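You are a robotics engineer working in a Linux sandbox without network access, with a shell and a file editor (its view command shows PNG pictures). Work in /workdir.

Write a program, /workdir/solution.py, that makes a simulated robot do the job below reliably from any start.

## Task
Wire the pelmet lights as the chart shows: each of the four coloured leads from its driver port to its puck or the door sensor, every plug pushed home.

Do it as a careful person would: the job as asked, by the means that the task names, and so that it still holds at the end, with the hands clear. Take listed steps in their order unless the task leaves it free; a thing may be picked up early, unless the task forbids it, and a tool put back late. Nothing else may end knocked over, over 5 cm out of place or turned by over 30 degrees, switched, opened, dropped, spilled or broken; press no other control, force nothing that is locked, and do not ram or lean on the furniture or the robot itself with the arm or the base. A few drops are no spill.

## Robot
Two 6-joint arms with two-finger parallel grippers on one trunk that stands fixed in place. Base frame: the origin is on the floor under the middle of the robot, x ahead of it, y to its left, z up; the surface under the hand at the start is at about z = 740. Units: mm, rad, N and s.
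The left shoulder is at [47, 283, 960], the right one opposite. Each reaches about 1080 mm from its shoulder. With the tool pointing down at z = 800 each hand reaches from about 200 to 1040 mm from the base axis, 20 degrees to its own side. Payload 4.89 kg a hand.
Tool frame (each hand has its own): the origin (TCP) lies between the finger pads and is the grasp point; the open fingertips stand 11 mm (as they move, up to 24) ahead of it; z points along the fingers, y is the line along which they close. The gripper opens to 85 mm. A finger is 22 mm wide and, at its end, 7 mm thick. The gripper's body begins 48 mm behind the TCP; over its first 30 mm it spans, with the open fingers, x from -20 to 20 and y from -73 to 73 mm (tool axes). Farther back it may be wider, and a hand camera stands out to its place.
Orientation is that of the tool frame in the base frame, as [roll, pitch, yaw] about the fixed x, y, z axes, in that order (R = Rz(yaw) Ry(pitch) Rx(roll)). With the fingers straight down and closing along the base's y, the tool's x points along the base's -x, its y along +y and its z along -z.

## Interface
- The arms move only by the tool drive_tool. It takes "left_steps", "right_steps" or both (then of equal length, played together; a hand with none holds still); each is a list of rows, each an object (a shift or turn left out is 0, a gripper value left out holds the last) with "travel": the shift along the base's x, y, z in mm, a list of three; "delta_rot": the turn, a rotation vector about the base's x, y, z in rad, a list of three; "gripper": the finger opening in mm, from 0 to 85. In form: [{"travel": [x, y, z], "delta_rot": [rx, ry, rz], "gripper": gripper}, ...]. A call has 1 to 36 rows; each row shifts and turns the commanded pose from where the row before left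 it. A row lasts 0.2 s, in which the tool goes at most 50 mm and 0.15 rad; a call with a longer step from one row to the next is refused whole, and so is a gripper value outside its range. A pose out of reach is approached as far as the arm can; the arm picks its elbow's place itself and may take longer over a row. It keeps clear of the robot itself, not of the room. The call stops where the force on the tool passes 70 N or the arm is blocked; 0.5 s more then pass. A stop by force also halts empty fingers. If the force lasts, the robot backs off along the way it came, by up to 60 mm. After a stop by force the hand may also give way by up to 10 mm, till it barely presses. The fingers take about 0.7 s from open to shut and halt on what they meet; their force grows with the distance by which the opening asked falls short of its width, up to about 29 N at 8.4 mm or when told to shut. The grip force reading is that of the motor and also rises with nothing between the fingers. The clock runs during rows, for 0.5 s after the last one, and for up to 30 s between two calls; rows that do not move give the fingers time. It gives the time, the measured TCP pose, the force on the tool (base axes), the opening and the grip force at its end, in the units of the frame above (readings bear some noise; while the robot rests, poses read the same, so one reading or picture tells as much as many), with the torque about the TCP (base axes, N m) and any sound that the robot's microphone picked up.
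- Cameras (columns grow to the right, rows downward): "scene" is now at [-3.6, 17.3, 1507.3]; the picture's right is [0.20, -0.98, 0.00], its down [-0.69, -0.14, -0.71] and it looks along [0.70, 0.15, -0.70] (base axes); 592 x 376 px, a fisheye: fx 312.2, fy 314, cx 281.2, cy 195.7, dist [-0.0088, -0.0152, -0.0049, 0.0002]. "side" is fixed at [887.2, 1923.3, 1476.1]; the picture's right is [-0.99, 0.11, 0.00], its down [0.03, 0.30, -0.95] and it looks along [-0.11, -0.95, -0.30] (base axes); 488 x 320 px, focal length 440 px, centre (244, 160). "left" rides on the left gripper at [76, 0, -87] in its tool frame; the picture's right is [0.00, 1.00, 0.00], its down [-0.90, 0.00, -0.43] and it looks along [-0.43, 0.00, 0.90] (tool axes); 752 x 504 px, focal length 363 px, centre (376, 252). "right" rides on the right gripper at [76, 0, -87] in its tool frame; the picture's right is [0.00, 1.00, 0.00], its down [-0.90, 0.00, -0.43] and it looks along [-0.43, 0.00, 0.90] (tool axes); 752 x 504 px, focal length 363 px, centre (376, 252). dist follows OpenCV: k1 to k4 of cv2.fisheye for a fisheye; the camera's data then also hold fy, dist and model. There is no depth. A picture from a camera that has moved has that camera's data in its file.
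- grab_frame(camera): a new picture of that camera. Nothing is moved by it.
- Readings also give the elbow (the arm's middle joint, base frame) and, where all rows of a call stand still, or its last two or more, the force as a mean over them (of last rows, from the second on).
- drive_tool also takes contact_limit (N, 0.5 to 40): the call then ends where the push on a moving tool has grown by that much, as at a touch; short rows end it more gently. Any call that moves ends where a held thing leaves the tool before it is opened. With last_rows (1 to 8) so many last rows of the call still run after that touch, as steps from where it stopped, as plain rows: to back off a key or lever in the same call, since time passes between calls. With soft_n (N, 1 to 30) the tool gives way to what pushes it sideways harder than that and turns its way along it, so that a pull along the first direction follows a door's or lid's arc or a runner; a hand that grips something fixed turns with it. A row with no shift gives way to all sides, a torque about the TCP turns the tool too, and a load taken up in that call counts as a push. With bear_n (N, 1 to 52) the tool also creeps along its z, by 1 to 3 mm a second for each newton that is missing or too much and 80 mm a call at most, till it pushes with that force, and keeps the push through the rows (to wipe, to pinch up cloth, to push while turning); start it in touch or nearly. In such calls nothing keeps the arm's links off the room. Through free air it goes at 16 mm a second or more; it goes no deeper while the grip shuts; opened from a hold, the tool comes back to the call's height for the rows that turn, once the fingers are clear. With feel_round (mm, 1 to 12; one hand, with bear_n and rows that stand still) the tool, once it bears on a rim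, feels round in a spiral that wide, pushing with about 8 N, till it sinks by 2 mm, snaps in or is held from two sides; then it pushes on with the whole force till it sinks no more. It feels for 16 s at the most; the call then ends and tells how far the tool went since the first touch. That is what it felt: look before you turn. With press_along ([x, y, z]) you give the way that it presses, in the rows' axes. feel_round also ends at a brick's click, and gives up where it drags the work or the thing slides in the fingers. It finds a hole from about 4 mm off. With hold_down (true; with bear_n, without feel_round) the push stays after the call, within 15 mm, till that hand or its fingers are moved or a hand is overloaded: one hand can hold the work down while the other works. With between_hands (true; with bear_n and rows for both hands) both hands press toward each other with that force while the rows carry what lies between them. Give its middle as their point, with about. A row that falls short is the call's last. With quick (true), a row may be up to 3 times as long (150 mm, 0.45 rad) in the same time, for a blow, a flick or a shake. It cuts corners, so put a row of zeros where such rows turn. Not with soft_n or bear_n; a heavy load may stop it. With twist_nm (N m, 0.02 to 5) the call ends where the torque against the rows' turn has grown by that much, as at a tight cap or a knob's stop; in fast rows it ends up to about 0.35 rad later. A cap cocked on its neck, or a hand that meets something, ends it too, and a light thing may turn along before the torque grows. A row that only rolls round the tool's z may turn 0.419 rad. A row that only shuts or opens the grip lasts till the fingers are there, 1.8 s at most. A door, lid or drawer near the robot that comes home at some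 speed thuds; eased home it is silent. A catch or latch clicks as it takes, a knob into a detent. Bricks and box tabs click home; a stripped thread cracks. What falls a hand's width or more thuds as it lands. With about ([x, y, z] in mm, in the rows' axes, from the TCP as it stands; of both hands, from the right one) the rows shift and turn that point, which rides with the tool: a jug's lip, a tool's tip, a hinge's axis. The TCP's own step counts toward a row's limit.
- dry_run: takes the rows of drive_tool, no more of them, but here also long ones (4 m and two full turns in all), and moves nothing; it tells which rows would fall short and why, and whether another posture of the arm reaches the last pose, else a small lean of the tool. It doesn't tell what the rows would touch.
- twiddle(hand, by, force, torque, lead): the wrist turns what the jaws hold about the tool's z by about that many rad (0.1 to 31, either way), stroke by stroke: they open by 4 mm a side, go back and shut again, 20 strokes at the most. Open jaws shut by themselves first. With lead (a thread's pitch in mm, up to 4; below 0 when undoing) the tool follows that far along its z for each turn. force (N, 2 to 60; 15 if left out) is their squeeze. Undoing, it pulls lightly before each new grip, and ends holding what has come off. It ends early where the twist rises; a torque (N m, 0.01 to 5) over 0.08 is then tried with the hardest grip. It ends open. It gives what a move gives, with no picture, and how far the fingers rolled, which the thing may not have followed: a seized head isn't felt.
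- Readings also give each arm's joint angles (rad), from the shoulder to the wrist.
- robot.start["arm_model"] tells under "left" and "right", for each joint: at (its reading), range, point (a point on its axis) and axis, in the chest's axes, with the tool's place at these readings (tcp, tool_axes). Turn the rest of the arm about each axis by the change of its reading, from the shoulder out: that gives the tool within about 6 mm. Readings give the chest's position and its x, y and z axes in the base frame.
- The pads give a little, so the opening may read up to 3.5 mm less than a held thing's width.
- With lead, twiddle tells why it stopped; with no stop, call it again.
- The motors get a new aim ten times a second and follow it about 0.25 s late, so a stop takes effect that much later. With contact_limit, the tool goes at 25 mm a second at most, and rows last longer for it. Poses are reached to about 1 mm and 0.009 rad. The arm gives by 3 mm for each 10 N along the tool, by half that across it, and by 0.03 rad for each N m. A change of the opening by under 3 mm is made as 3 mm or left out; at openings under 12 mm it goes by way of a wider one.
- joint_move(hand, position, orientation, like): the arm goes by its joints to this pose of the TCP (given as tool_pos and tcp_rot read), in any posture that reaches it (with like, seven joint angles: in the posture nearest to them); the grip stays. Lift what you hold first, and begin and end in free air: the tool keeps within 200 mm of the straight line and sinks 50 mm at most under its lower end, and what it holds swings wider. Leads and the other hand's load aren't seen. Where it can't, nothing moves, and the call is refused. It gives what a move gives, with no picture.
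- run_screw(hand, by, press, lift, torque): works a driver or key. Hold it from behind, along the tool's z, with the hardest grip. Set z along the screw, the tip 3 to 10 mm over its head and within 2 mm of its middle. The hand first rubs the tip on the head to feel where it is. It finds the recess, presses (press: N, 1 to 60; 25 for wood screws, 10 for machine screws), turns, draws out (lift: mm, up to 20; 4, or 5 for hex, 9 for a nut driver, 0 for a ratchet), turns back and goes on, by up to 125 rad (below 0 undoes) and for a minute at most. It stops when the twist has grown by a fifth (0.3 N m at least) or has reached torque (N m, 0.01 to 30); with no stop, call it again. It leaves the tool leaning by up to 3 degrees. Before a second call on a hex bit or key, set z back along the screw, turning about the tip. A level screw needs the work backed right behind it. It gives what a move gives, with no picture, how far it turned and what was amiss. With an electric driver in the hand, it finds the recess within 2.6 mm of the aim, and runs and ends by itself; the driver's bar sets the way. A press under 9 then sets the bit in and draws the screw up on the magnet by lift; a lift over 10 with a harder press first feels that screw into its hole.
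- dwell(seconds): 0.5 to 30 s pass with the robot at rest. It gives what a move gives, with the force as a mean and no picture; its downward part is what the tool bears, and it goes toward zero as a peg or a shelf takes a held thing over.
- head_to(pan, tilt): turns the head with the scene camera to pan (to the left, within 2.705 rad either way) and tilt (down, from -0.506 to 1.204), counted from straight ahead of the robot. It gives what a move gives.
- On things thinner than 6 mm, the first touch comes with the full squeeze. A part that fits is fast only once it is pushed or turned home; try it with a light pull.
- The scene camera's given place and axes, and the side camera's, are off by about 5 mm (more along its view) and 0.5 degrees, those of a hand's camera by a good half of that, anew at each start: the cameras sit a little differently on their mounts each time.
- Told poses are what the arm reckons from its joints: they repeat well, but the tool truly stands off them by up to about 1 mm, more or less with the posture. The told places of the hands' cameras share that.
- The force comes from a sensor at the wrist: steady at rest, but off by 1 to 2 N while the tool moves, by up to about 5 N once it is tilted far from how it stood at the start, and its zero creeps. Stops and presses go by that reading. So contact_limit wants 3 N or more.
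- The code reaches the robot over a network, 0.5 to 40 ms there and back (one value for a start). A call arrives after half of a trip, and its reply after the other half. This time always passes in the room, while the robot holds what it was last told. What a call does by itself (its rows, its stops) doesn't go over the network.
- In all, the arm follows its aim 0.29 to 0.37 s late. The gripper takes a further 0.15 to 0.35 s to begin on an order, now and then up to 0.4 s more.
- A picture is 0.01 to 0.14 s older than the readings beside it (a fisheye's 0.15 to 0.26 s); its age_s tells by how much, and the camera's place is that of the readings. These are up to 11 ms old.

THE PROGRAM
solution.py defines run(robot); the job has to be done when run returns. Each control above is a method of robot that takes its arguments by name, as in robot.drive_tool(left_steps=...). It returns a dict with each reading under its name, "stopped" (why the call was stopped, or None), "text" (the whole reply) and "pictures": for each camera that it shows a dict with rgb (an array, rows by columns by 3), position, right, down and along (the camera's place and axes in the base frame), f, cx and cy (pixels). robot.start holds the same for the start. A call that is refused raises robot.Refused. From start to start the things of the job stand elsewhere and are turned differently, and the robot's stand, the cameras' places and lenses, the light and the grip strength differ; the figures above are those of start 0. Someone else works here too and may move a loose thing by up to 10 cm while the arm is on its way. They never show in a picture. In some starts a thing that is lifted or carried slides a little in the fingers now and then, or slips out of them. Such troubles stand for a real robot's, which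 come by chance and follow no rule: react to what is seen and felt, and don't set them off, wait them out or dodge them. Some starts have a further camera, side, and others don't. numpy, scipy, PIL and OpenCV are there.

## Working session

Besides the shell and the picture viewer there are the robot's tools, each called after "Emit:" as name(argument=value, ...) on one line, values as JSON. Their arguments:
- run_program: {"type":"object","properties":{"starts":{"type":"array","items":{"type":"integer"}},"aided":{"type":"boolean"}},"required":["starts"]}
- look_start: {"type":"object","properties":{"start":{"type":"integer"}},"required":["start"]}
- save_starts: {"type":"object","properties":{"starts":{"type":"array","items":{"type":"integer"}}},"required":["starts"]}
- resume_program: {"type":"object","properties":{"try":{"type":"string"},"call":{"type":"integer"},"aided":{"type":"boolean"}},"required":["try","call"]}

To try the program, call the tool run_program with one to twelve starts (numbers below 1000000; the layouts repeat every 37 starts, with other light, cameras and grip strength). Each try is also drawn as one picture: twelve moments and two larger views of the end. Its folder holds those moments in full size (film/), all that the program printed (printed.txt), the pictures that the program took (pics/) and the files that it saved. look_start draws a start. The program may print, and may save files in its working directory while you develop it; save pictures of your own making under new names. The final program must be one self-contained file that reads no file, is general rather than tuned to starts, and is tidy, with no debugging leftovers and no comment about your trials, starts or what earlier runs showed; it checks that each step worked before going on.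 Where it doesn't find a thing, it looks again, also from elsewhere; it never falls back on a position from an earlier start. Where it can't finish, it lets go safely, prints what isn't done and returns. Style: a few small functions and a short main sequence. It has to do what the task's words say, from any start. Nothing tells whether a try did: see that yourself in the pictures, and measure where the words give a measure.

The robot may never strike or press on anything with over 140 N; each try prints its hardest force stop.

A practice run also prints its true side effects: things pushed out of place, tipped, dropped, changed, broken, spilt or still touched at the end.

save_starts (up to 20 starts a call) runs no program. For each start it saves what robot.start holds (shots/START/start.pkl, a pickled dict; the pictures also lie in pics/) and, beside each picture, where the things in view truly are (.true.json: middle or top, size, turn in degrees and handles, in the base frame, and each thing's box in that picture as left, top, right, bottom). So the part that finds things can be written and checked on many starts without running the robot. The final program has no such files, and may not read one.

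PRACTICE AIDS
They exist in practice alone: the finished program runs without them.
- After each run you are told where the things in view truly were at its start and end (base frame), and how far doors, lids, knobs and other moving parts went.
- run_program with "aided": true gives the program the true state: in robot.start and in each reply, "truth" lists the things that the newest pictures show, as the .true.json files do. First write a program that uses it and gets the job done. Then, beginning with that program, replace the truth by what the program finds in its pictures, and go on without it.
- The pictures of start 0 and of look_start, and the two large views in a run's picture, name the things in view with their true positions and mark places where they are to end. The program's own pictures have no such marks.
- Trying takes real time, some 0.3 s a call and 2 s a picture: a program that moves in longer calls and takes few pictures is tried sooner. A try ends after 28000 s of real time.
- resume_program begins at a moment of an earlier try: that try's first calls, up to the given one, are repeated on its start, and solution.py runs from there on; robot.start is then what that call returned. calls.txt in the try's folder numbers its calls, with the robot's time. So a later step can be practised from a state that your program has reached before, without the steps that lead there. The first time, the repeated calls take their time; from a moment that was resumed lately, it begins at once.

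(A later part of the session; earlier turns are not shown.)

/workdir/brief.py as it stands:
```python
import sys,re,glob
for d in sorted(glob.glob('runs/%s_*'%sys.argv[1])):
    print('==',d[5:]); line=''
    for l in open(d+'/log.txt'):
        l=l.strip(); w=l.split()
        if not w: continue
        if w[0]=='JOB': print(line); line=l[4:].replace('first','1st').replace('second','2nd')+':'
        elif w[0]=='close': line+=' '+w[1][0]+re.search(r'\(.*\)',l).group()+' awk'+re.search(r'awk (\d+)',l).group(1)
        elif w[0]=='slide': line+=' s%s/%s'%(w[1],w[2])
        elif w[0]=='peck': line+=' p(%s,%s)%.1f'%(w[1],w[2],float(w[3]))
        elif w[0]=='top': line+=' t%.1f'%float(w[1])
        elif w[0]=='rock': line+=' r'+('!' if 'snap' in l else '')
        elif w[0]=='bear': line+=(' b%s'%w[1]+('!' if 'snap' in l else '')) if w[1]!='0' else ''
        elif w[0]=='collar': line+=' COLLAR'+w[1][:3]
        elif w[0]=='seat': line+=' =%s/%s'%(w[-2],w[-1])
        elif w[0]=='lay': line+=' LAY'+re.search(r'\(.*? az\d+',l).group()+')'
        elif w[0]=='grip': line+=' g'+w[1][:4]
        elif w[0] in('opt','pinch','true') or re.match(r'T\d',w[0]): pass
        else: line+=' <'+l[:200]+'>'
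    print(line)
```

Emit:
run_program(starts=[62,42,44,45,46,47,48,51,52,55,56,57], aided=true)

```text
start 62: the program ran to its end; ended at 838 s after 486 calls; force stops 0; side effects: none; picture: runs/023_start62/film.png
truly, at the start (base frame, mm): blue lighting lead middle [812.0, -433.0, 743.0]; blue lead plug middle [833.0, -269.0, 746.0], turned -6.0 degrees; blue lead plug middle [780.0, -596.0, 746.0], turned 171.0 degrees; green lighting lead middle [812.0, 73.0, 744.0]; green lead plug middle [783.0, -91.0, 746.0], turned -9.0 degrees; green lead plug middle [830.0, 236.0, 746.0], turned 175.0 degrees; black lighting lead middle [772.0, 108.0, 744.0]; black lead plug middle [708.0, 259.0, 746.0], turned 20.0 degrees; red lighting lead middle [802.0, -336.0, 744.0]; red lead plug middle [799.0, -166.0, 746.0], turned 0.0 degrees
truly, at the end (base frame, mm): blue lighting lead middle [913.0, 51.0, 833.0]; blue lead plug middle [875.0, 169.0, 790.0], turned -166.0 degrees; blue lead plug middle [903.0, -50.0, 800.0], turned -168.0 degrees; green lighting lead middle [901.0, -23.0, 833.0]; green lead plug middle [904.0, -90.0, 800.0], turned 80.0 degrees; green lead plug middle [874.0, 60.0, 790.0], turned -170.0 degrees; black lighting lead middle [901.0, -187.0, 814.0]; black lead plug middle [874.0, -280.0, 790.0], turned -51.0 degrees; black lead plug middle [904.0, -130.0, 801.0], turned -5.0 degrees; red lighting lead middle [910.0, -273.0, 836.0]; red lead plug middle [903.0, -170.0, 798.0], turned 7.0 degrees; red lead plug middle [874.0, -390.0, 788.0], turned -33.0 degrees
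filled 8 missing set()

start 42: the program ran to its end; ended at 693 s after 430 calls; force stops 0; side effects: none; picture: runs/023_start42/film.png
truly, at the start (base frame, mm): blue lighting lead middle [673.0, -230.0, 743.0]; blue lead plug middle [683.0, -64.0, 746.0], turned -5.0 degrees; blue lead plug middle [656.0, -395.0, 746.0], turned 175.0 degrees; green lighting lead middle [745.0, 169.0, 743.0]; green lead plug middle [724.0, 5.0, 746.0], turned 174.0 degrees; green lead plug middle [757.0, 333.0, 746.0], turned -4.0 degrees; black lighting lead middle [675.0, 257.0, 745.0]; black lead plug middle [683.0, 92.0, 746.0], turned 7.0 degrees; black lead plug middle [699.0, 422.0, 746.0], turned 171.0 degrees; red lighting lead middle [781.0, -282.0, 743.0]; red lead plug middle [753.0, -115.0, 746.0], turned 13.0 degrees
truly, at the end (base frame, mm): blue lighting lead middle [866.0, 169.0, 836.0]; blue lead plug middle [825.0, 270.0, 790.0], turned 10.0 degrees; blue lead plug middle [854.0, 49.0, 801.0], turned -80.0 degrees; green lighting lead middle [881.0, 72.0, 836.0]; green lead plug middle [853.0, 10.0, 800.0], turned 171.0 degrees; green lead plug middle [825.0, 160.0, 790.0], turned -130.0 degrees; black lighting lead middle [849.0, -86.0, 840.0]; black lead plug middle [823.0, -180.0, 791.0], turned -12.0 degrees; black lead plug middle [852.0, -30.0, 800.0], turned 169.0 degrees; red lighting lead middle [860.0, -174.0, 846.0]; red lead plug middle [853.0, -70.0, 799.0], turned 7.0 degrees
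filled 8 missing set()

start 44: the program ran to its end; ended at 661 s after 365 calls; force stops 0; side effects: none; picture: runs/023_start44/film.png
truly, at the start (base frame, mm): blue lighting lead middle [591.0, -96.0, 743.0]; blue lead plug middle [589.0, 70.0, 746.0], turned -1.0 degrees; blue lead plug middle [584.0, -262.0, 746.0], turned 179.0 degrees; green lighting lead middle [674.0, 327.0, 743.0]; green lead plug middle [643.0, 164.0, 746.0], turned 169.0 degrees; green lead plug middle [703.0, 491.0, 746.0], turned -10.0 degrees; black lighting lead middle [575.0, 277.0, 743.0]; black lead plug middle [558.0, 111.0, 746.0], turned 176.0 degrees; black lead plug middle [582.0, 442.0, 746.0], turned -4.0 degrees; red lighting lead middle [632.0, -99.0, 743.0]; red lead plug middle [632.0, 70.0, 746.0], turned -1.0 degrees; red lead plug middle [625.0, -267.0, 746.0], turned 179.0 degrees
truly, at the end (base frame, mm): blue lighting lead middle [763.0, 272.0, 839.0]; blue lead plug middle [724.0, 370.0, 791.0], turned 4.0 degrees; blue lead plug middle [752.0, 150.0, 800.0], turned -66.0 degrees; green lighting lead middle [777.0, 173.0, 837.0]; green lead plug middle [753.0, 110.0, 800.0], turned 173.0 degrees; green lead plug middle [724.0, 260.0, 790.0], turned -144.0 degrees; black lighting lead middle [773.0, -20.0, 846.0]; black lead plug middle [725.0, -80.0, 791.0], turned 178.0 degrees; black lead plug middle [753.0, 70.0, 800.0], turned -129.0 degrees; red lighting lead middle [767.0, -75.0, 842.0]; red lead plug middle [753.0, 30.0, 799.0], turned 4.0 degrees; red lead plug middle [724.0, -190.0, 788.0], turned -38.0 degrees
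filled 8 missing set()

start 45: the program ran to its end; ended at 591 s after 360 calls; force stops 0; side effects: none; picture: runs/023_start45/film.png
truly, at the start (base frame, mm): blue lighting lead middle [634.0, -217.0, 743.0]; blue lead plug middle [653.0, -52.0, 746.0], turned -8.0 degrees; blue lead plug middle [607.0, -381.0, 746.0], turned 172.0 degrees; green lighting lead middle [697.0, 231.0, 743.0]; green lead plug middle [669.0, 66.0, 746.0], turned 172.0 degrees; green lead plug middle [716.0, 395.0, 746.0], turned -8.0 degrees; black lighting lead middle [641.0, 210.0, 743.0]; black lead plug middle [621.0, 44.0, 746.0], turned 175.0 degrees; black lead plug middle [652.0, 375.0, 746.0], turned -5.0 degrees; red lighting lead middle [746.0, -300.0, 743.0]; red lead plug middle [737.0, -131.0, 746.0], turned 7.0 degrees; red lead plug middle [779.0, -465.0, 746.0], turned -173.0 degrees
truly, at the end (base frame, mm): blue lighting lead middle [811.0, 150.0, 835.0]; blue lead plug middle [775.0, 269.0, 791.0], turned -163.0 degrees; blue lead plug middle [803.0, 50.0, 800.0], turned 178.0 degrees; green lighting lead middle [831.0, 73.0, 833.0]; green lead plug middle [803.0, 9.0, 800.0], turned -178.0 degrees; green lead plug middle [774.0, 160.0, 790.0], turned -148.0 degrees; black lighting lead middle [825.0, -128.0, 843.0]; black lead plug middle [773.0, -180.0, 790.0], turned 176.0 degrees; black lead plug middle [803.0, -31.0, 800.0], turned -124.0 degrees; red lighting lead middle [812.0, -183.0, 849.0]; red lead plug middle [803.0, -70.0, 799.0], turned -36.0 degrees
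filled 8 missing set()

start 46: the program ran to its end; ended at 675 s after 425 calls; force stops 0; side effects: none; picture: runs/023_start46/film.png
truly, at the start (base frame, mm): blue lighting lead middle [634.0, -296.0, 747.0]; blue lead plug middle [582.0, -138.0, 746.0], turned -160.0 degrees; blue lead plug middle [689.0, -453.0, 746.0], turned 16.0 degrees; green lighting lead middle [678.0, 190.0, 743.0]; green lead plug middle [676.0, 23.0, 746.0], turned -179.0 degrees; green lead plug middle [672.0, 355.0, 746.0], turned 1.0 degrees; black lighting lead middle [617.0, 127.0, 743.0]; black lead plug middle [594.0, -38.0, 746.0], turned 173.0 degrees; black lead plug middle [633.0, 292.0, 746.0], turned -7.0 degrees; red lighting lead middle [631.0, -249.0, 743.0]; red lead plug middle [660.0, -80.0, 746.0], turned -6.0 degrees; red lead plug middle [602.0, -416.0, 746.0], turned 175.0 degrees; lighting chart middle [1007.0, -164.0, 873.0], turned -75.0 degrees
truly, at the end (base frame, mm): blue lighting lead middle [762.0, 114.0, 842.0]; blue lead plug middle [724.0, 220.0, 790.0], turned -170.0 degrees; blue lead plug middle [754.0, 0.0, 801.0], turned 94.0 degrees; green lighting lead middle [780.0, 23.0, 833.0]; green lead plug middle [754.0, -40.0, 801.0], turned -177.0 degrees; green lead plug middle [724.0, 110.0, 790.0], turned -152.0 degrees; black lighting lead middle [778.0, -176.0, 841.0]; black lead plug middle [724.0, -230.0, 790.0], turned -179.0 degrees; black lead plug middle [753.0, -80.0, 800.0], turned -131.0 degrees; red lighting lead middle [762.0, -223.0, 837.0]; red lead plug middle [753.0, -120.0, 798.0], turned 4.0 degrees
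filled 8 missing set()

start 47: the program ran to its end; ended at 716 s after 444 calls; force stops 0; side effects: none; picture: runs/023_start47/film.png
truly, at the start (base frame, mm): blue lighting lead middle [793.0, -129.0, 743.0]; blue lead plug middle [740.0, 29.0, 746.0], turned 17.0 degrees; blue lead plug middle [838.0, -289.0, 746.0], turned -163.0 degrees; green lighting lead middle [816.0, 366.0, 743.0]; green lead plug middle [769.0, 208.0, 746.0], turned -171.0 degrees; green lead plug middle [881.0, 521.0, 746.0], turned -20.0 degrees; black lighting lead middle [777.0, 279.0, 743.0]; black lead plug middle [771.0, 112.0, 746.0], turned 179.0 degrees; black lead plug middle [775.0, 445.0, 746.0], turned -1.0 degrees; red lighting lead middle [720.0, -44.0, 743.0]; red lead plug middle [711.0, 126.0, 746.0], turned 10.0 degrees; red lead plug middle [768.0, -206.0, 746.0], turned -170.0 degrees
truly, at the end (base frame, mm): blue lighting lead middle [915.0, 253.0, 833.0]; blue lead plug middle [875.0, 370.0, 790.0], turned -125.0 degrees; blue lead plug middle [903.0, 150.0, 800.0], turned -177.0 degrees; green lighting lead middle [922.0, 170.0, 852.0]; green lead plug middle [903.0, 110.0, 800.0], turned -170.0 degrees; green lead plug middle [874.0, 260.0, 790.0], turned 2.0 degrees; black lighting lead middle [902.0, 12.0, 811.0]; black lead plug middle [875.0, -80.0, 790.0], turned -55.0 degrees; black lead plug middle [903.0, 70.0, 800.0], turned 3.0 degrees; red lighting lead middle [915.0, -80.0, 846.0]; red lead plug middle [903.0, 30.0, 798.0], turned 6.0 degrees
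filled 8 missing set()

start 48: the program ran to its end; ended at 800 s after 491 calls; force stops 0; side effects: none; picture: runs/023_start48/film.png
truly, at the start (base frame, mm): blue lighting lead middle [794.0, -278.0, 743.0]; blue lead plug middle [744.0, -116.0, 746.0], turned 22.0 degrees; blue lead plug middle [860.0, -430.0, 746.0], turned -157.0 degrees; green lighting lead middle [832.0, 179.0, 743.0]; green lead plug middle [834.0, 12.0, 746.0], turned -179.0 degrees; green lead plug middle [828.0, 344.0, 746.0], turned 1.0 degrees; black lighting lead middle [710.0, 119.0, 743.0]; black lead plug middle [712.0, -48.0, 746.0], turned -178.0 degrees; black lead plug middle [699.0, 284.0, 746.0], turned 2.0 degrees; red lighting lead middle [833.0, -346.0, 744.0]; red lead plug middle [808.0, -177.0, 746.0], turned 13.0 degrees; red lead plug middle [892.0, -504.0, 746.0], turned -162.0 degrees
truly, at the end (base frame, mm): blue lighting lead middle [918.0, 112.0, 842.0]; blue lead plug middle [873.0, 220.0, 791.0], turned -87.0 degrees; blue lead plug middle [903.0, 0.0, 800.0], turned 173.0 degrees; green lighting lead middle [905.0, 26.0, 826.0]; green lead plug middle [903.0, -40.0, 800.0], turned 177.0 degrees; green lead plug middle [874.0, 110.0, 790.0], turned -123.0 degrees; black lighting lead middle [925.0, -172.0, 848.0]; black lead plug middle [874.0, -230.0, 790.0], turned -179.0 degrees; black lead plug middle [902.0, -80.0, 801.0], turned -100.0 degrees; red lighting lead middle [912.0, -226.0, 848.0]; red lead plug middle [903.0, -120.0, 798.0], turned -32.0 degrees; red lead plug middle [874.0, -340.0, 788.0], turned 171.0 degrees
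Setback: the grip missed
filled 8 missing set()

start 51: the program ran to its end; ended at 642 s after 389 calls; force stops 0; side effects: none; picture: runs/023_start51/film.png
truly, at the start (base frame, mm): blue lighting lead middle [769.0, -404.0, 743.0]; blue lead plug middle [754.0, -238.0, 746.0], turned 5.0 degrees; blue lead plug middle [775.0, -570.0, 746.0], turned -176.0 degrees; green lighting lead middle [810.0, 93.0, 743.0]; green lead plug middle [775.0, -70.0, 746.0], turned 169.0 degrees; green lead plug middle [837.0, 257.0, 746.0], turned -11.0 degrees; black lighting lead middle [749.0, 169.0, 743.0]; black lead plug middle [703.0, 9.0, 746.0], turned 165.0 degrees; red lighting lead middle [740.0, -232.0, 744.0]; red lead plug middle [721.0, -63.0, 746.0], turned 13.0 degrees; red lead plug middle [793.0, -392.0, 746.0], turned -160.0 degrees
truly, at the end (base frame, mm): blue lighting lead middle [910.0, 51.0, 832.0]; blue lead plug middle [874.0, 170.0, 790.0], turned -166.0 degrees; blue lead plug middle [903.0, -50.0, 800.0], turned -179.0 degrees; green lighting lead middle [926.0, 8.0, 843.0]; green lead plug middle [904.0, -90.0, 801.0], turned -29.0 degrees; green lead plug middle [874.0, 60.0, 791.0], turned 4.0 degrees; black lighting lead middle [922.0, -225.0, 847.0]; black lead plug middle [873.0, -280.0, 791.0], turned -177.0 degrees; black lead plug middle [903.0, -130.0, 800.0], turned -128.0 degrees; red lighting lead middle [915.0, -280.0, 852.0]; red lead plug middle [903.0, -170.0, 799.0], turned 11.0 degrees; red lead plug middle [874.0, -390.0, 789.0], turned -176.0 degrees
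filled 8 missing set()

start 52: the program ran to its end; ended at 626 s after 388 calls; force stops 0; side effects: none; picture: runs/023_start52/film.png
truly, at the start (base frame, mm): blue lighting lead middle [580.0, -188.0, 743.0]; blue lead plug middle [595.0, -22.0, 746.0], turned -7.0 degrees; blue lead plug middle [556.0, -353.0, 746.0], turned 173.0 degrees; green lighting lead middle [649.0, 222.0, 743.0]; green lead plug middle [656.0, 55.0, 746.0], turned -176.0 degrees; green lead plug middle [634.0, 387.0, 746.0], turned 4.0 degrees; black lighting lead middle [565.0, 211.0, 743.0]; black lead plug middle [573.0, 45.0, 746.0], turned -176.0 degrees; black lead plug middle [549.0, 376.0, 746.0], turned 4.0 degrees; red lighting lead middle [688.0, -175.0, 743.0]; red lead plug middle [696.0, -6.0, 746.0], turned -1.0 degrees; red lead plug middle [685.0, -343.0, 746.0], turned 178.0 degrees
truly, at the end (base frame, mm): blue lighting lead middle [760.0, 201.0, 835.0]; blue lead plug middle [724.0, 320.0, 790.0], turned -166.0 degrees; blue lead plug middle [753.0, 100.0, 801.0], turned -177.0 degrees; green lighting lead middle [782.0, 124.0, 835.0]; green lead plug middle [753.0, 60.0, 801.0], turned -177.0 degrees; green lead plug middle [724.0, 210.0, 790.0], turned -144.0 degrees; black lighting lead middle [775.0, -72.0, 846.0]; black lead plug middle [724.0, -130.0, 790.0], turned -176.0 degrees; black lead plug middle [754.0, 20.0, 800.0], turned -104.0 degrees; red lighting lead middle [765.0, -139.0, 846.0]; red lead plug middle [753.0, -20.0, 798.0], turned -126.0 degrees; red lead plug middle [724.0, -240.0, 789.0], turned -175.0 degrees
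filled 8 missing set()

start 55: the program ran to its end; ended at 814 s after 485 calls; force stops 0; side effects: none; picture: runs/023_start55/film.png
truly, at the start (base frame, mm): blue lighting lead middle [748.0, -235.0, 743.0]; blue lead plug middle [695.0, -77.0, 746.0], turned 17.0 degrees; blue lead plug middle [793.0, -395.0, 746.0], turned -163.0 degrees; green lighting lead middle [752.0, 102.0, 743.0]; green lead plug middle [783.0, -62.0, 746.0], turned -169.0 degrees; green lead plug middle [720.0, 265.0, 746.0], turned 11.0 degrees; black lighting lead middle [787.0, 194.0, 748.0]; black lead plug middle [785.0, 29.0, 746.0], turned -179.0 degrees; red lighting lead middle [663.0, -277.0, 743.0]; red lead plug middle [655.0, -108.0, 746.0], turned 1.0 degrees; red lead plug middle [663.0, -445.0, 746.0], turned -179.0 degrees
truly, at the end (base frame, mm): blue lighting lead middle [866.0, 123.0, 838.0]; blue lead plug middle [824.0, 220.0, 790.0], turned 4.0 degrees; blue lead plug middle [853.0, 0.0, 801.0], turned -42.0 degrees; green lighting lead middle [869.0, 56.0, 846.0]; green lead plug middle [853.0, -40.0, 801.0], turned -37.0 degrees; green lead plug middle [823.0, 110.0, 790.0], turned 3.0 degrees; black lighting lead middle [850.0, -143.0, 811.0]; black lead plug middle [824.0, -230.0, 791.0], turned -34.0 degrees; black lead plug middle [853.0, -80.0, 800.0], turned 3.0 degrees; red lighting lead middle [866.0, -226.0, 841.0]; red lead plug middle [853.0, -120.0, 798.0], turned -2.0 degrees; red lead plug middle [824.0, -340.0, 788.0], turned -102.0 degrees
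filled 8 missing set()

start 56: the program ran to its end; ended at 795 s after 457 calls; force stops 0; side effects: none; picture: runs/023_start56/film.png
truly, at the start (base frame, mm): blue lighting lead middle [765.0, -315.0, 743.0]; blue lead plug middle [785.0, -148.0, 746.0], turned 2.0 degrees; green lighting lead middle [776.0, 242.0, 743.0]; green lead plug middle [746.0, 77.0, 746.0], turned 164.0 degrees; green lead plug middle [837.0, 397.0, 746.0], turned -16.0 degrees; black lighting lead middle [682.0, 122.0, 743.0]; black lead plug middle [691.0, -44.0, 746.0], turned -175.0 degrees; black lead plug middle [665.0, 287.0, 746.0], turned 4.0 degrees; red lighting lead middle [760.0, -166.0, 743.0]; red lead plug middle [762.0, 3.0, 746.0], turned -2.0 degrees; red lead plug middle [751.0, -334.0, 746.0], turned 179.0 degrees
truly, at the end (base frame, mm): blue lighting lead middle [844.0, 154.0, 827.0]; blue lead plug middle [825.0, 270.0, 791.0], turned -3.0 degrees; blue lead plug middle [854.0, 50.0, 800.0], turned 177.0 degrees; green lighting lead middle [873.0, 72.0, 851.0]; green lead plug middle [852.0, 10.0, 800.0], turned 174.0 degrees; green lead plug middle [824.0, 160.0, 790.0], turned -3.0 degrees; black lighting lead middle [878.0, -122.0, 847.0]; black lead plug middle [824.0, -180.0, 790.0], turned -177.0 degrees; black lead plug middle [853.0, -30.0, 800.0], turned -100.0 degrees; red lighting lead middle [864.0, -178.0, 844.0]; red lead plug middle [853.0, -70.0, 798.0], turned -59.0 degrees
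filled 8 missing set()

start 57: the program ran to its end; ended at 718 s after 448 calls; force stops 0; side effects: none; picture: runs/023_start57/film.png
truly, at the start (base frame, mm): blue lighting lead middle [627.0, -233.0, 743.0]; blue lead plug middle [633.0, -67.0, 746.0], turned -4.0 degrees; blue lead plug middle [613.0, -399.0, 746.0], turned 177.0 degrees; green lighting lead middle [719.0, 300.0, 743.0]; green lead plug middle [678.0, 139.0, 746.0], turned 167.0 degrees; green lead plug middle [752.0, 463.0, 746.0], turned -13.0 degrees; black lighting lead middle [622.0, 173.0, 743.0]; black lead plug middle [608.0, 6.0, 746.0], turned 177.0 degrees; black lead plug middle [628.0, 338.0, 746.0], turned -3.0 degrees; red lighting lead middle [738.0, -182.0, 743.0]; red lead plug middle [733.0, -13.0, 746.0], turned 2.0 degrees; red lead plug middle [745.0, -350.0, 746.0], turned -178.0 degrees
truly, at the end (base frame, mm): blue lighting lead middle [812.0, 200.0, 834.0]; blue lead plug middle [775.0, 320.0, 790.0], turned -153.0 degrees; blue lead plug middle [803.0, 100.0, 801.0], turned 174.0 degrees; green lighting lead middle [831.0, 124.0, 831.0]; green lead plug middle [803.0, 60.0, 800.0], turned -175.0 degrees; green lead plug middle [775.0, 210.0, 790.0], turned -153.0 degrees; black lighting lead middle [832.0, -50.0, 843.0]; black lead plug middle [775.0, -130.0, 790.0], turned -84.0 degrees; black lead plug middle [803.0, 20.0, 801.0], turned -6.0 degrees; red lighting lead middle [813.0, -141.0, 843.0]; red lead plug middle [803.0, -20.0, 798.0], turned -127.0 degrees; red lead plug middle [774.0, -240.0, 789.0], turned 173.0 degrees
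filled 8 missing set()
```

```bash
cd /workdir && python3 brief.py 023 | cut -c1-230
```

```text
== 023_start42

red door port 1st: r(-71.1,-107.7,6.4 az102 p0 m0.98) awk0 g12.2 s-0.75/0.71 t1.2 p(0,0)-5.5 b18! =2.25/0.95
red door sensor 2nd: r(-96.2,-239.7,6.4 az224 p0 m0.94) awk0 g12.5 s-2.25/0.63 t0.9 p(0,0)-0.2 p(2,0)-3.9 b18 b18 r r r r r =3.75/0.96 COLLAR6.1 b24 r r r r r b34 b34 r! =0.75/0.97
green port 2 1st: r(-101.0,15.4,6.4 az264 p0 m0.93) awk0 g12.5 s-0.50/0.71 t0.6 p(0,0)-2.4 b18 r r r r r =4.00/0.94 COLLAR3.4 b24 b24 r r! =-0.25/0.85
green puck 2 2nd: l(-88.2,195.5,6.4 az126 p0 m0.91) awk0 g12.5 s0.25/0.53 t-0.0 p(0,0)-2.5 b18 b18 r r r r r =1.50/0.89 COLLAR6.5 b24! =-0.25/0.92
black puck 3 1st: r(-141.6,101.4,6.4 az277 p0 m0.93) awk0 g12.5 s-0.75/0.64 t0.7 p(0,0)-3.6 b18! =1.25/0.96
black port 3 2nd: r(-112.3,42.1,6.4 az130 p0 m0.88) awk0 g12.2 s1.25/0.73 t0.1 p(0,0)-3.7 b18 b18! =-0.75/0.94
blue puck 1 1st: l(-141.0,-54.4,6.4 az85 p0 m0.94) awk0 g12.5 s1.50/0.52 t-0.3 p(0,0)-2.9 b18 b18 r r r! =0.25/0.87
blue port 1 2nd: l(-78.7,73.4,6.4 az247 p0 m0.89) awk0 g12.5 s-1.00/0.54 t-0.3 p(0,0)-2.9 b18 b18 r r r r r =1.25/0.97 COLLAR3.4 b24 r! =0.00/0.94 =1.00/0.97 =0.25/0.90 =0.25/0.93 =0.75/0.92 =1.00/0.97 =0.50/1.00 =2.50/0.88 =0.00/
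== 023_start44

red door port 1st: r(-92.8,-22.0,5.9 az89 p0 m0.98) awk0 g12.4 s-0.75/0.41 t-1.0 p(0,0)-4.0 b18 b18 r! =0.25/0.87
red door sensor 2nd: r(-80.9,-235.2,5.9 az231 p0 m0.98) awk0 g12.4 s1.50/0.37 t-1.3 p(0,0)-4.6 b18 b18 b18 r r r! =0.00/0.92
green port 2 1st: l(-82.2,74.5,5.9 az260 p0 m0.91) awk0 g12.4 s1.25/0.63 t-0.3 p(0,0)-3.3 b18! =1.25/0.86
green puck 2 2nd: l(-87.8,192.3,5.9 az128 p0 m0.87) awk0 g12.4 s-3.50/0.60 t2.2 p(0,0)-3.3 b18 b18! =0.50/0.98
blue puck 1 1st: l(-135.0,-19.6,5.9 az89 p0 m0.95) awk0 g12.4 s-2.75/0.54 t1.7 p(0,0)-3.6 b18! =1.00/0.96
blue port 1 2nd: l(-87.2,88.6,5.9 az240 p0 m0.90) awk0 g12.4 s-1.75/0.51 t1.1 p(0,0)-3.5 b18 b18! =0.25/0.93
black puck 3 1st: r(-165.3,20.6,5.9 az267 p0 m0.94) awk0 g12.4 s0.00/0.48 t0.2 p(0,0)-3.4 b18 b18! =1.00/0.87
black port 3 2nd: r(-79.8,21.5,5.9 az118 p0 m0.94) awk0 g12.4 s-0.75/0.59 t0.2 p(0,0)-3.2 b18 b18! =0.00/0.91 =2.00/0.98 =0.50/0.96 =0.50/0.94 =0.00/0.82 =0.00/0.88 =0.00/0.90 =0.50/0.99 =-1.00/0.91 <filled 8 missing set()>
== 023_start45

black puck 3 1st: r(-153.4,53.1,5.8 az265 p0 m0.90) awk0 g12.5 s-3.50/0.65 t1.2 p(0,0)-4.0 b18! =0.50/0.91
black port 3 2nd: r(-104.4,3.2,5.8 az132 p0 m0.89) awk0 g12.5 s2.00/0.57 t-0.7 p(0,0)-3.4 b18 b18! =-1.00/0.79
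green port 2 1st: l(-104.8,76.9,5.8 az261 p0 m0.92) awk0 g12.5 s-0.75/0.62 t0.1 p(0,0)-3.4 b18 b18! =0.00/0.86
green puck 2 2nd: l(-77.5,198.1,5.8 az125 p0 m0.93) awk0 g12.0 s1.50/0.70 t-0.8 p(0,0)-4.0 b18! =-0.25/0.95
blue port 1 1st: r(-165.7,-370.8,5.8 az263 p0 m0.91) awk0 g12.5 s-0.50/0.51 t-0.0 p(0,0)-3.0 b18! =1.00/0.86
blue puck 1 2nd: l(-75.3,244.9,5.8 az124 p0 m0.93) awk0 g12.5 s1.50/0.60 t-1.1 p(0,0)-3.6 b18 b18! =0.50/0.94
red door sensor 1st: r(5.6,-453.3,5.8 az278 p0 m0.98) awk0 g12.5 s-1.50/0.73 t-0.1 p(0,0)-5.0 b18 b18 b18! =0.75/0.99
red door port 2nd: r(-109.3,-72.0,5.8 az137 p0 m0.94) awk0 g12.0 s1.50/0.62 t-1.1 p(0,0)-5.0 b18! =0.75/0.85 =0.75/0.92 =0.25/0.96 =-0.25/0.97 =-0.75/0.93 =1.25/0.98 =-0.50/0.91 =0.50/0.79 =-1.00/0.79 <filled 8 missing set()>
== 023_start46

green port 2 1st: l(-47.9,83.5,6.2 az272 p0 m0.86) awk0 g12.4 s-0.25/0.56 t1.3 p(0,0)-2.5 b18 r r r r! =2.25/0.84
green puck 2 2nd: l(-81.0,198.6,6.2 az127 p0 m0.90) awk0 g12.4 s-1.75/0.52 t0.9 p(0,0)-3.7 b18! =0.75/0.88
black puck 3 1st: r(-129.7,22.7,6.2 az264 p0 m0.90) awk0 g12.4 s-0.25/0.67 t1.0 p(0,0)-3.9 b18! =-0.50/0.92
black port 3 2nd: r(-77.7,34.2,6.2 az119 p0 m0.79) awk0 g12.4 s1.25/0.71 t-0.8 p(0,0)-2.8 b18 b18 r r r r r =3.75/0.92 COLLAR7.1 b24! =-0.50/0.95
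blue puck 1 1st: l(-142.5,-77.6,6.2 az110 p0 m0.90) awk0 g12.1 s-1.75/0.45 t1.1 p(0,0)-2.7 b18 r r r r r =4.25/0.80 COLLAR7.1 b24! =0.75/0.84
blue port 1 2nd: l(-99.9,77.1,6.2 az236 p0 m0.87) awk0 g12.4 s1.50/0.46 t-0.2 p(0,0)-3.0 b18! =0.50/0.84
red door port 1st: r(-64.3,-22.7,6.2 az80 p0 m0.94) awk0 g12.4 s0.25/0.63 t-0.3 p(0,0)-4.1 b18 b18 r r r r r =3.25/0.93 COLLAR7.1 b24! =0.25/0.83
red door sensor 2nd: r(-72.2,-243.5,6.2 az239 p0 m0.96) awk0 g12.4 s1.25/0.52 t-1.1 p(0,0)-0.3 p(2,0)-0.4 p(-2,0)-4.0 b18 b18 r r r r r =2.50/0.88 COLLAR8.1 b24! =0.25/0.82 =0.50/0.83 =0.75/0.91 =0.50/0.84 =1.50/0.94 =0.25/0.77 =-
== 023_start47

red door sensor 1st: r(-107.5,-293.7,5.8 az280 p0 m0.99) awk0 g12.4 s1.25/0.56 t-1.4 p(0,0)-3.7 b18 b18 r r r r r =3.50/0.82 COLLAR7.7 b24! =-0.75/0.88
red door port 2nd: r(-142.2,-76.0,5.8 az153 p0 m0.91) awk200 LAY(-160.0,-117.6,5.8 az161) g2.40
red door port 2nd: r(-156.9,-109.1,5.8 az173 p0 m0.94) awk0 g12.4 s3.00/0.48 t-1.2 p(0,0)-4.4 b18 b18! =0.50/0.87
blue port 1 1st: r(-37.4,-378.1,5.8 az288 p0 m0.95) awk0 g12.4 s0.00/0.31 t0.2 p(0,0)-2.6 b18! =-1.00/0.90
blue puck 1 2nd: l(-94.1,265.0,5.8 az124 p0 m0.93) awk37 LAY(-130.0,223.4,5.8 az160) g2.40
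blue puck 1 2nd: l(-110.3,253.2,5.8 az137 p0 m0.82) awk0 g12.1 s-2.00/0.53 t1.0 p(0,0)-2.7 b18 b18 r r r! =1.25/0.91
green puck 2 1st: l(8.0,431.0,5.8 az70 p0 m0.94) awk0 g12.4 s-3.50/0.64 t1.9 p(0,0)-2.7 b18 b18 r r r r r =4.00/0.92 COLLAR7.1 b24! =0.50/0.86
green port 2 2nd: l(-122.6,-46.0,5.8 az222 p0 m0.87) awk0 g12.4 s0.50/0.65 t0.5 p(0,0)-3.3 b18! =0.25/0.85
black port 3 1st: l(-98.8,355.3,5.8 az89 p0 m0.90) awk0 g12.4 s1.50/0.70 t-2.3 p(0,0)-2.6 b18 b18 r! =-0.75/0.78
black puck 3 2nd: l(-84.2,-210.4,5.8 az241 p0 m0.81) awk0 g12.1 s2.25/0.70 t-0.1 p(0,0)-2.8 b18! =-0.50/0.94 =1.00/0.89 =0.75/0.85 =0.75/0.98 =0.25/0.74 =0.25/0.96 =-1.00/0.91 =-0.75/0.87 =-0.25/0.79 <filled 8 missing set()>
== 023_start48

black puck 3 1st: r(-161.3,12.3,6.0 az273 p0 m0.94) awk0 g12.4 s-0.50/0.56 t0.4 p(0,0)-3.5 b18 b18! =-1.25/0.95
black port 3 2nd: r(-81.2,33.7,6.0 az118 p0 m0.88) awk0 g12.0 s-1.50/0.66 t1.2 p(0,0)-2.8 b18 b18 r! =-1.00/0.98
red door sensor 1st: r(16.5,-441.8,6.0 az289 p0 m0.99) awk0 g12.0 s0.25/0.43 t-1.0 p(0,0)-4.4 b18 b18! =-1.25/0.79
red door port 2nd: r(-145.3,-80.9,6.0 az148 p0 m0.96) awk67 LAY(-160.0,-117.6,6.0 az160) g3.10
red door port 2nd: r(-163.8,-128.0,6.0 az172 p0 m0.96) awk0 g12.4 s1.00/0.60 t-1.7 p(0,0)-4.1 b18 b18 r r r r r =2.50/0.96 COLLAR7.2 b24! =-0.75/0.98
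blue port 1 1st: r(-31.9,-361.1,6.0 az301 p0 m0.86) awk300 LAY(-120.0,-381.1,6.0 az270) g12.4
blue port 1 1st: r(-119.9,-382.0,6.0 az273 p0 m0.86) awk0 g12.4 s1.50/0.31 t-0.6 p(0,0)-3.6 b18! =-1.00/0.75
blue puck 1 2nd: l(-108.2,271.8,6.0 az129 p0 m0.82) awk0 g12.4 s-2.25/0.46 t1.7 p(0,0)-3.3 b18! =1.00/0.90
green port 2 1st: l(-41.0,72.1,6.0 az270 p0 m0.89) awk300 LAY(-120.0,52.1,6.0 az270) g0.00 <Setback: the grip missed>
green port 2 1st: l(-42.4,72.8,6.0 az270 p0 m0.91) awk300 LAY(-120.0,52.8,6.0 az270) g3.10
green port 2 1st: r(-122.8,52.2,6.0 az270 p0 m0.96) awk0 g12.4 s-1.50/0.50 t1.3 p(0,0)-3.4 b18! =-1.00/0.88
green puck 2 2nd: l(-89.0,203.7,6.0 az124 p0 m0.85) awk0 g12.0 s-1.50/0.62 t1.1 p(0,0)-2.4 b18 b18 r r r r r =3.00/0.89 COLLAR7.6 b24! =0.75/0.96 =1.50/0.91 =1.25/0.95 =0.75/0.60 =0.75/0.91 =-0.50/0.95 =-1.00/1.00 =-0.50/1.00 =-0.
== 023_start51

green puck 2 1st: l(-36.4,367.1,6.0 az79 p0 m0.93) awk0 g12.5 s-1.25/0.39 t0.5 p(0,0)-2.6 b18 b18 r r r r r! =0.75/0.83
green port 2 2nd: l(-82.3,-18.3,6.0 az240 p0 m0.88) awk0 g12.5 s1.25/0.50 t0.2 p(0,0)-2.6 b18 b18! =0.75/0.83
red door sensor 1st: r(-81.4,-279.3,6.0 az283 p0 m0.99) awk0 g12.5 s-0.75/0.58 t-0.8 p(0,0)-4.6 b18 b18 r r! =1.00/0.97
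red door port 2nd: r(-100.9,-55.6,6.0 az148 p0 m0.95) awk0 g12.5 s1.75/0.60 t-0.7 p(0,0)-4.3 b18 b18 r r r! =0.25/0.94
black puck 3 1st: r(-170.5,120.1,6.0 az256 p0 m0.92) awk0 g12.5 s0.50/0.44 t0.3 p(0,0)-2.6 b18 b18 r r! =0.50/0.84
black port 3 2nd: r(-93.3,17.3,6.0 az125 p0 m0.87) awk0 g12.5 s-0.50/0.62 t0.8 p(0,0)-2.7 b18 b18! =-0.50/0.96
blue port 1 1st: r(-99.5,-459.4,6.0 az274 p0 m0.94) awk0 g12.5 s0.25/0.50 t0.0 p(0,0)-3.3 b18 b18 b18! =0.00/0.87
blue puck 1 2nd: l(-79.2,250.2,6.0 az125 p0 m0.90) awk0 g12.5 s-1.75/0.48 t2.0 p(0,0)-2.6 b18 b18 r r r r r =3.75/0.88 COLLAR7.7 b24! =1.00/0.87 =1.25/0.92 =1.25/0.76 =1.00/0.90 =1.50/0.89 =1.25/0.96 =1.25/0.86 =0.50/0.98 =1.00/0.
== 023_start52

red door sensor 1st: r(-38.3,-381.6,5.7 az269 p0 m0.96) awk0 g12.6 s-1.50/0.65 t-1.2 p(0,0)-5.9 b18 b18! =1.50/0.88
red door port 2nd: r(-93.4,-88.8,5.7 az127 p0 m0.91) awk0 g11.8 s2.00/0.75 t-1.1 p(0,0)-4.0 b18 b18 r r r r r =3.50/0.89 COLLAR7.0 b24! =0.25/0.86
green port 2 1st: l(-68.4,16.2,5.7 az274 p0 m0.86) awk0 g12.6 s-1.50/0.71 t0.9 p(0,0)-3.7 b18! =0.25/0.89
green puck 2 2nd: l(-91.1,191.0,5.7 az133 p0 m0.87) awk0 g11.8 s0.75/0.66 t-0.3 p(0,0)-3.3 b18 b18! =0.00/0.88
black puck 3 1st: r(-150.5,4.1,5.7 az274 p0 m0.78) awk0 g12.6 s-1.25/0.45 t-0.4 p(0,0)-3.0 b18 b18! =-0.75/0.83
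black port 3 2nd: r(-85.0,30.2,5.7 az120 p0 m0.77) awk0 g12.6 s2.00/0.74 t-0.8 p(0,0)-2.8 b18 b18 r r r r r =1.50/0.95 COLLAR6.7 b24 r! =-0.50/0.92
blue port 1 1st: r(-167.4,-392.4,5.7 az264 p0 m0.80) awk0 g12.6 s-2.25/0.61 t0.6 p(0,0)-3.2 b18! =1.00/0.87
blue puck 1 2nd: l(-76.2,250.0,5.7 az124 p0 m0.87) awk0 g12.6 s-0.50/0.56 t0.5 p(0,0)-4.0 b18! =-0.50/0.83 =-0.25/0.86 =-0.25/0.89 =1.50/0.89 =1.25/0.88 =1.75/0.96 =-0.50/0.83 =0.25/0.83 =-0.50/0.92 <filled 8 missing set()>
== 023_start55

red door port 1st: r(-168.7,-49.8,6.2 az92 p0 m0.97) awk0 g12.3 s-1.75/0.58 t0.2 p(0,0)-4.4 b18 b18! =0.25/0.95
red door sensor 2nd: r(-63.0,-249.2,7.9 az239 p-7 m0.98) awk11 LAY(-120.0,-232.6,6.2 az204) g12.3
red door sensor 2nd: r(-123.5,-225.0,6.2 az210 p0 m0.94) awk0 g12.0 s1.50/0.44 t-1.3 p(0,0)-0.2 p(2,0)0.1 p(-2,0)-4.4 b18 b18 r r r r r =1.25/0.88 COLLAR7.2 b24! =0.00/0.89
black port 3 1st: l(-47.0,421.4,6.2 az91 p0 m0.91) awk0 g12.3 s6.25/0.56 t-5.3 p(0,0)-4.2 b18 b18 r r r! =1.25/0.84
black puck 3 2nd: r(-69.1,-214.6,9.5 az253 p-14 m0.91) awk10 LAY(-120.0,-192.6,6.2 az204) g2.40
black puck 3 2nd: r(-115.9,-192.0,6.2 az223 p0 m0.82) awk0 g12.3 s0.50/0.46 t0.2 p(0,0)-3.0 b18 r r r r r! =-0.50/0.88
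blue puck 1 1st: l(-129.5,-16.6,6.2 az107 p0 m0.90) awk7 LAY(-120.0,33.4,6.2 az90) g12.3
blue puck 1 1st: l(-120.9,33.8,6.2 az92 p0 m0.94) awk0 g12.3 s-1.75/0.28 t1.5 p(0,0)-2.5 b18 b18 r r r r r =4.25/0.73 COLLAR6.9 b24! =0.00/0.82
blue port 1 2nd: l(-85.5,97.5,6.2 az238 p0 m0.86) awk0 g12.3 s-0.25/0.35 t0.5 p(0,0)-2.5 b18 b18 r! =1.00/0.76
green puck 2 1st: l(-103.7,325.0,6.2 az101 p0 m0.92) awk0 g12.3 s-1.00/0.39 t0.6 p(0,0)-3.6 b18! =1.25/0.84
green port 2 2nd: l(-89.5,-16.4,6.2 az238 p0 m0.86) awk0 g12.3 s-0.25/0.39 t0.9 p(0,0)-2.6 b18 b18! =0.50/0.87 =0.00/0.88 =0.25/0.85 =0.75/0.76 =1.00/0.84 =-0.25/0.90 =0.00/0.90 =-0.25/0.86 =-1.00/0.85 <filled 8 missing set()>
== 023_start56

green puck 2 1st: l(12.9,407.2,5.6 az73 p0 m0.97) awk0 g12.5 s-0.75/0.60 t-0.8 p(0,0)-4.1 b18! =-0.75/0.96
green port 2 2nd: l(-163.0,-32.1,9.8 az211 p0 m0.91) awk0 g12.5 s-0.50/0.70 t0.1 p(0,0)-0.2 p(2,0)-0.2 p(-2,0)-0.3 p(4,0)-0.1 p(-4,0)-0.7 p(1,1.80)-0.2 p(-1,-1.80)0.2 p(1,-1.80)-0.3 p(-1,1.80)-0.1 p(6,0)-0.2 p(-6,0)-3.0 b18 b18 b1
black puck 3 1st: r(-121.1,-36.6,5.6 az280 p0 m0.93) awk0 g12.5 s-1.25/0.70 t-0.2 p(0,0)-2.5 b18 r r r r r =2.25/0.86 COLLAR7.9 b24! =-0.25/0.91
black port 3 2nd: r(-99.6,16.3,5.6 az130 p0 m0.79) awk15 LAY(-130.0,17.3,5.6 az150) g12.5
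black port 3 2nd: r(-123.2,12.1,9.4 az147 p-5 m0.86) awk0 g12.0 s2.75/0.75 t-0.5 p(0,0)-0.3 p(2,0)0.0 p(-2,0)-4.1 b18! =0.00/0.92
blue port 1 1st: r(-24.1,-470.8,5.6 az273 p0 m0.92) awk0 g12.5 s-2.50/0.60 t1.4 p(0,0)-2.7 b18 b18 b18 r r r! =0.75/0.93
blue puck 1 2nd: l(-101.9,280.5,5.6 az148 p0 m0.91) awk0 g12.5 s2.50/0.65 t-1.3 p(0,0)-3.7 b18 b18! =0.25/0.91
red door sensor 1st: r(-71.5,48.3,5.6 az322 p0 m0.97) awk0 g12.5 s-1.75/0.73 t-1.0 p(0,0)-3.9 b18 b18 r r r r r =4.25/0.99 COLLAR6.7 b24! =0.25/0.94
red door port 2nd: r(-109.8,-65.8,5.6 az124 p0 m0.96) awk0 g12.5 s3.00/0.78 t-1.5 p(0,0)-5.1 b18 b18! =0.75/0.99 =0.00/0.95 =-0.50/0.84 =0.00/0.93 =0.00/0.99 =0.25/0.97 =-0.50/0.95 =0.75/0.99 =0.00/0.93 <filled 8 missing set()>
== 023_start57

black port 3 1st: l(-146.4,298.0,6.0 az86 p0 m0.93) awk0 g12.3 s-0.25/0.70 t-0.6 p(0,0)-2.9 b18 b18 r! =0.25/0.86
black puck 3 2nd: r(-78.0,-220.2,6.0 az237 p0 m0.92) awk48 LAY(-120.0,-192.6,6.0 az203) g2.50
black puck 3 2nd: r(-116.2,-195.6,9.1 az207 p-13 m0.87) awk0 g12.3 s-2.00/0.66 t0.9 p(0,0)-2.9 b18 r r r r r =1.75/0.87 COLLAR6.8 b24! =-0.50/0.91
red door sensor 1st: r(-28.6,-388.3,6.0 az272 p0 m0.99) awk0 g12.3 s-1.75/0.55 t-0.7 p(0,0)-3.9 b18 b18 r r r! =1.25/0.93
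red door port 2nd: r(-104.8,-108.6,6.0 az131 p0 m0.96) awk0 g12.3 s1.50/0.48 t-0.5 p(0,0)-4.0 b18 b18 r r r r r =1.75/0.80 COLLAR7.2 b24! =1.00/0.84
green port 2 1st: l(-95.9,99.0,6.0 az257 p0 m0.87) awk0 g12.3 s-0.25/0.64 t0.1 p(0,0)-2.7 b18 r r r r r =3.50/0.91 COLLAR7.2 b24! =0.00/0.95
green puck 2 2nd: l(-68.3,204.1,6.0 az120 p0 m0.92) awk0 g12.3 s1.50/0.67 t-1.0 p(0,0)-2.8 b18 r r r r r =2.00/0.94 COLLAR6.8 b24! =-0.50/0.91
blue port 1 1st: r(-159.9,-439.8,6.0 az267 p0 m0.92) awk0 g12.3 s-1.25/0.50 t0.5 p(0,0)-3.5 b18! =1.25/0.84
blue puck 1 2nd: l(-78.4,245.9,6.0 az123 p0 m0.88) awk0 g12.3 s1.50/0.63 t-0.4 p(0,0)-3.8 b18 b18! =0.25/0.89 =-0.25/0.89 =0.00/0.98 =0.50/0.99 =0.25/0.90 =2.00/0.98 =-0.25/0.91 =0.25/0.75 =0.25/0.92 <filled 8 missing set()>
== 023_start62

red door port 1st: r(-74.3,-59.1,5.3 az91 p0 m0.94) awk0 g12.5 s1.75/0.79 t-1.8 p(0,0)-3.9 b18 b18 r r r r r =1.25/0.92 COLLAR6.7 b24! =0.25/0.97
red door sensor 2nd: r(-62.9,-241.6,6.8 az233 p-6 m0.98) awk7 LAY(-120.0,-232.6,5.3 az203) g12.0
red door sensor 2nd: r(-115.0,-228.6,5.3 az209 p0 m0.95) awk0 g12.5 s1.25/0.69 t-2.6 p(0,0)-3.9 b18 b18 r r r r r =3.00/0.98 COLLAR8.0 b24! =-0.75/0.99
blue port 1 1st: r(-93.2,-485.5,5.3 az262 p0 m0.92) awk0 g12.5 s-2.25/0.63 t1.1 p(0,0)-2.3 b18 b18 r r r r r =2.25/0.90 COLLAR7.7 b24! =0.50/0.97
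blue puck 1 2nd: l(-75.1,247.6,5.3 az125 p0 m0.90) awk3 g12.0 s1.25/0.59 t-1.0 p(0,0)-3.4 b18 b18! =0.00/0.91
black port 3 1st: l(-165.4,369.4,5.3 az110 p0 m0.88) awk0 g12.5 s1.50/0.67 t-2.3 p(0,0)-2.1 b18 b18 r r r! =0.50/0.88
black puck 3 2nd: r(-73.1,-210.9,5.3 az247 p0 m0.90) awk0 g12.5 s-0.75/0.71 t-0.4 p(0,0)-3.4 b18 b18! =-1.25/1.00
green puck 2 1st: l(-30.4,317.1,5.3 az89 p0 m0.94) awk300 LAY(-120.0,337.1,5.3 az90) g3.20
green puck 2 1st: l(-112.3,336.1,5.3 az83 p0 m0.96) awk0 g12.5 s-1.75/0.68 t0.6 p(0,0)-3.1 b18 b18 r r r r r =1.00/0.90 COLLAR6.4 b24! =0.00/0.97
green port 2 2nd: r(-96.3,-35.2,5.3 az230 p0 m0.88) awk0 g12.0 s-0.25/0.70 t-0.1 p(0,0)-2.6 b18 b18 r r r r r =3.25/0.95 COLLAR7.2 b24! =0.00/0.96 =-0.50/0.92 =-0.50/0.89 =-0.75/0.62 =-0.25/0.88 =-0.75/0.99 =-1.00/1.00 =-0.25/0.89
```

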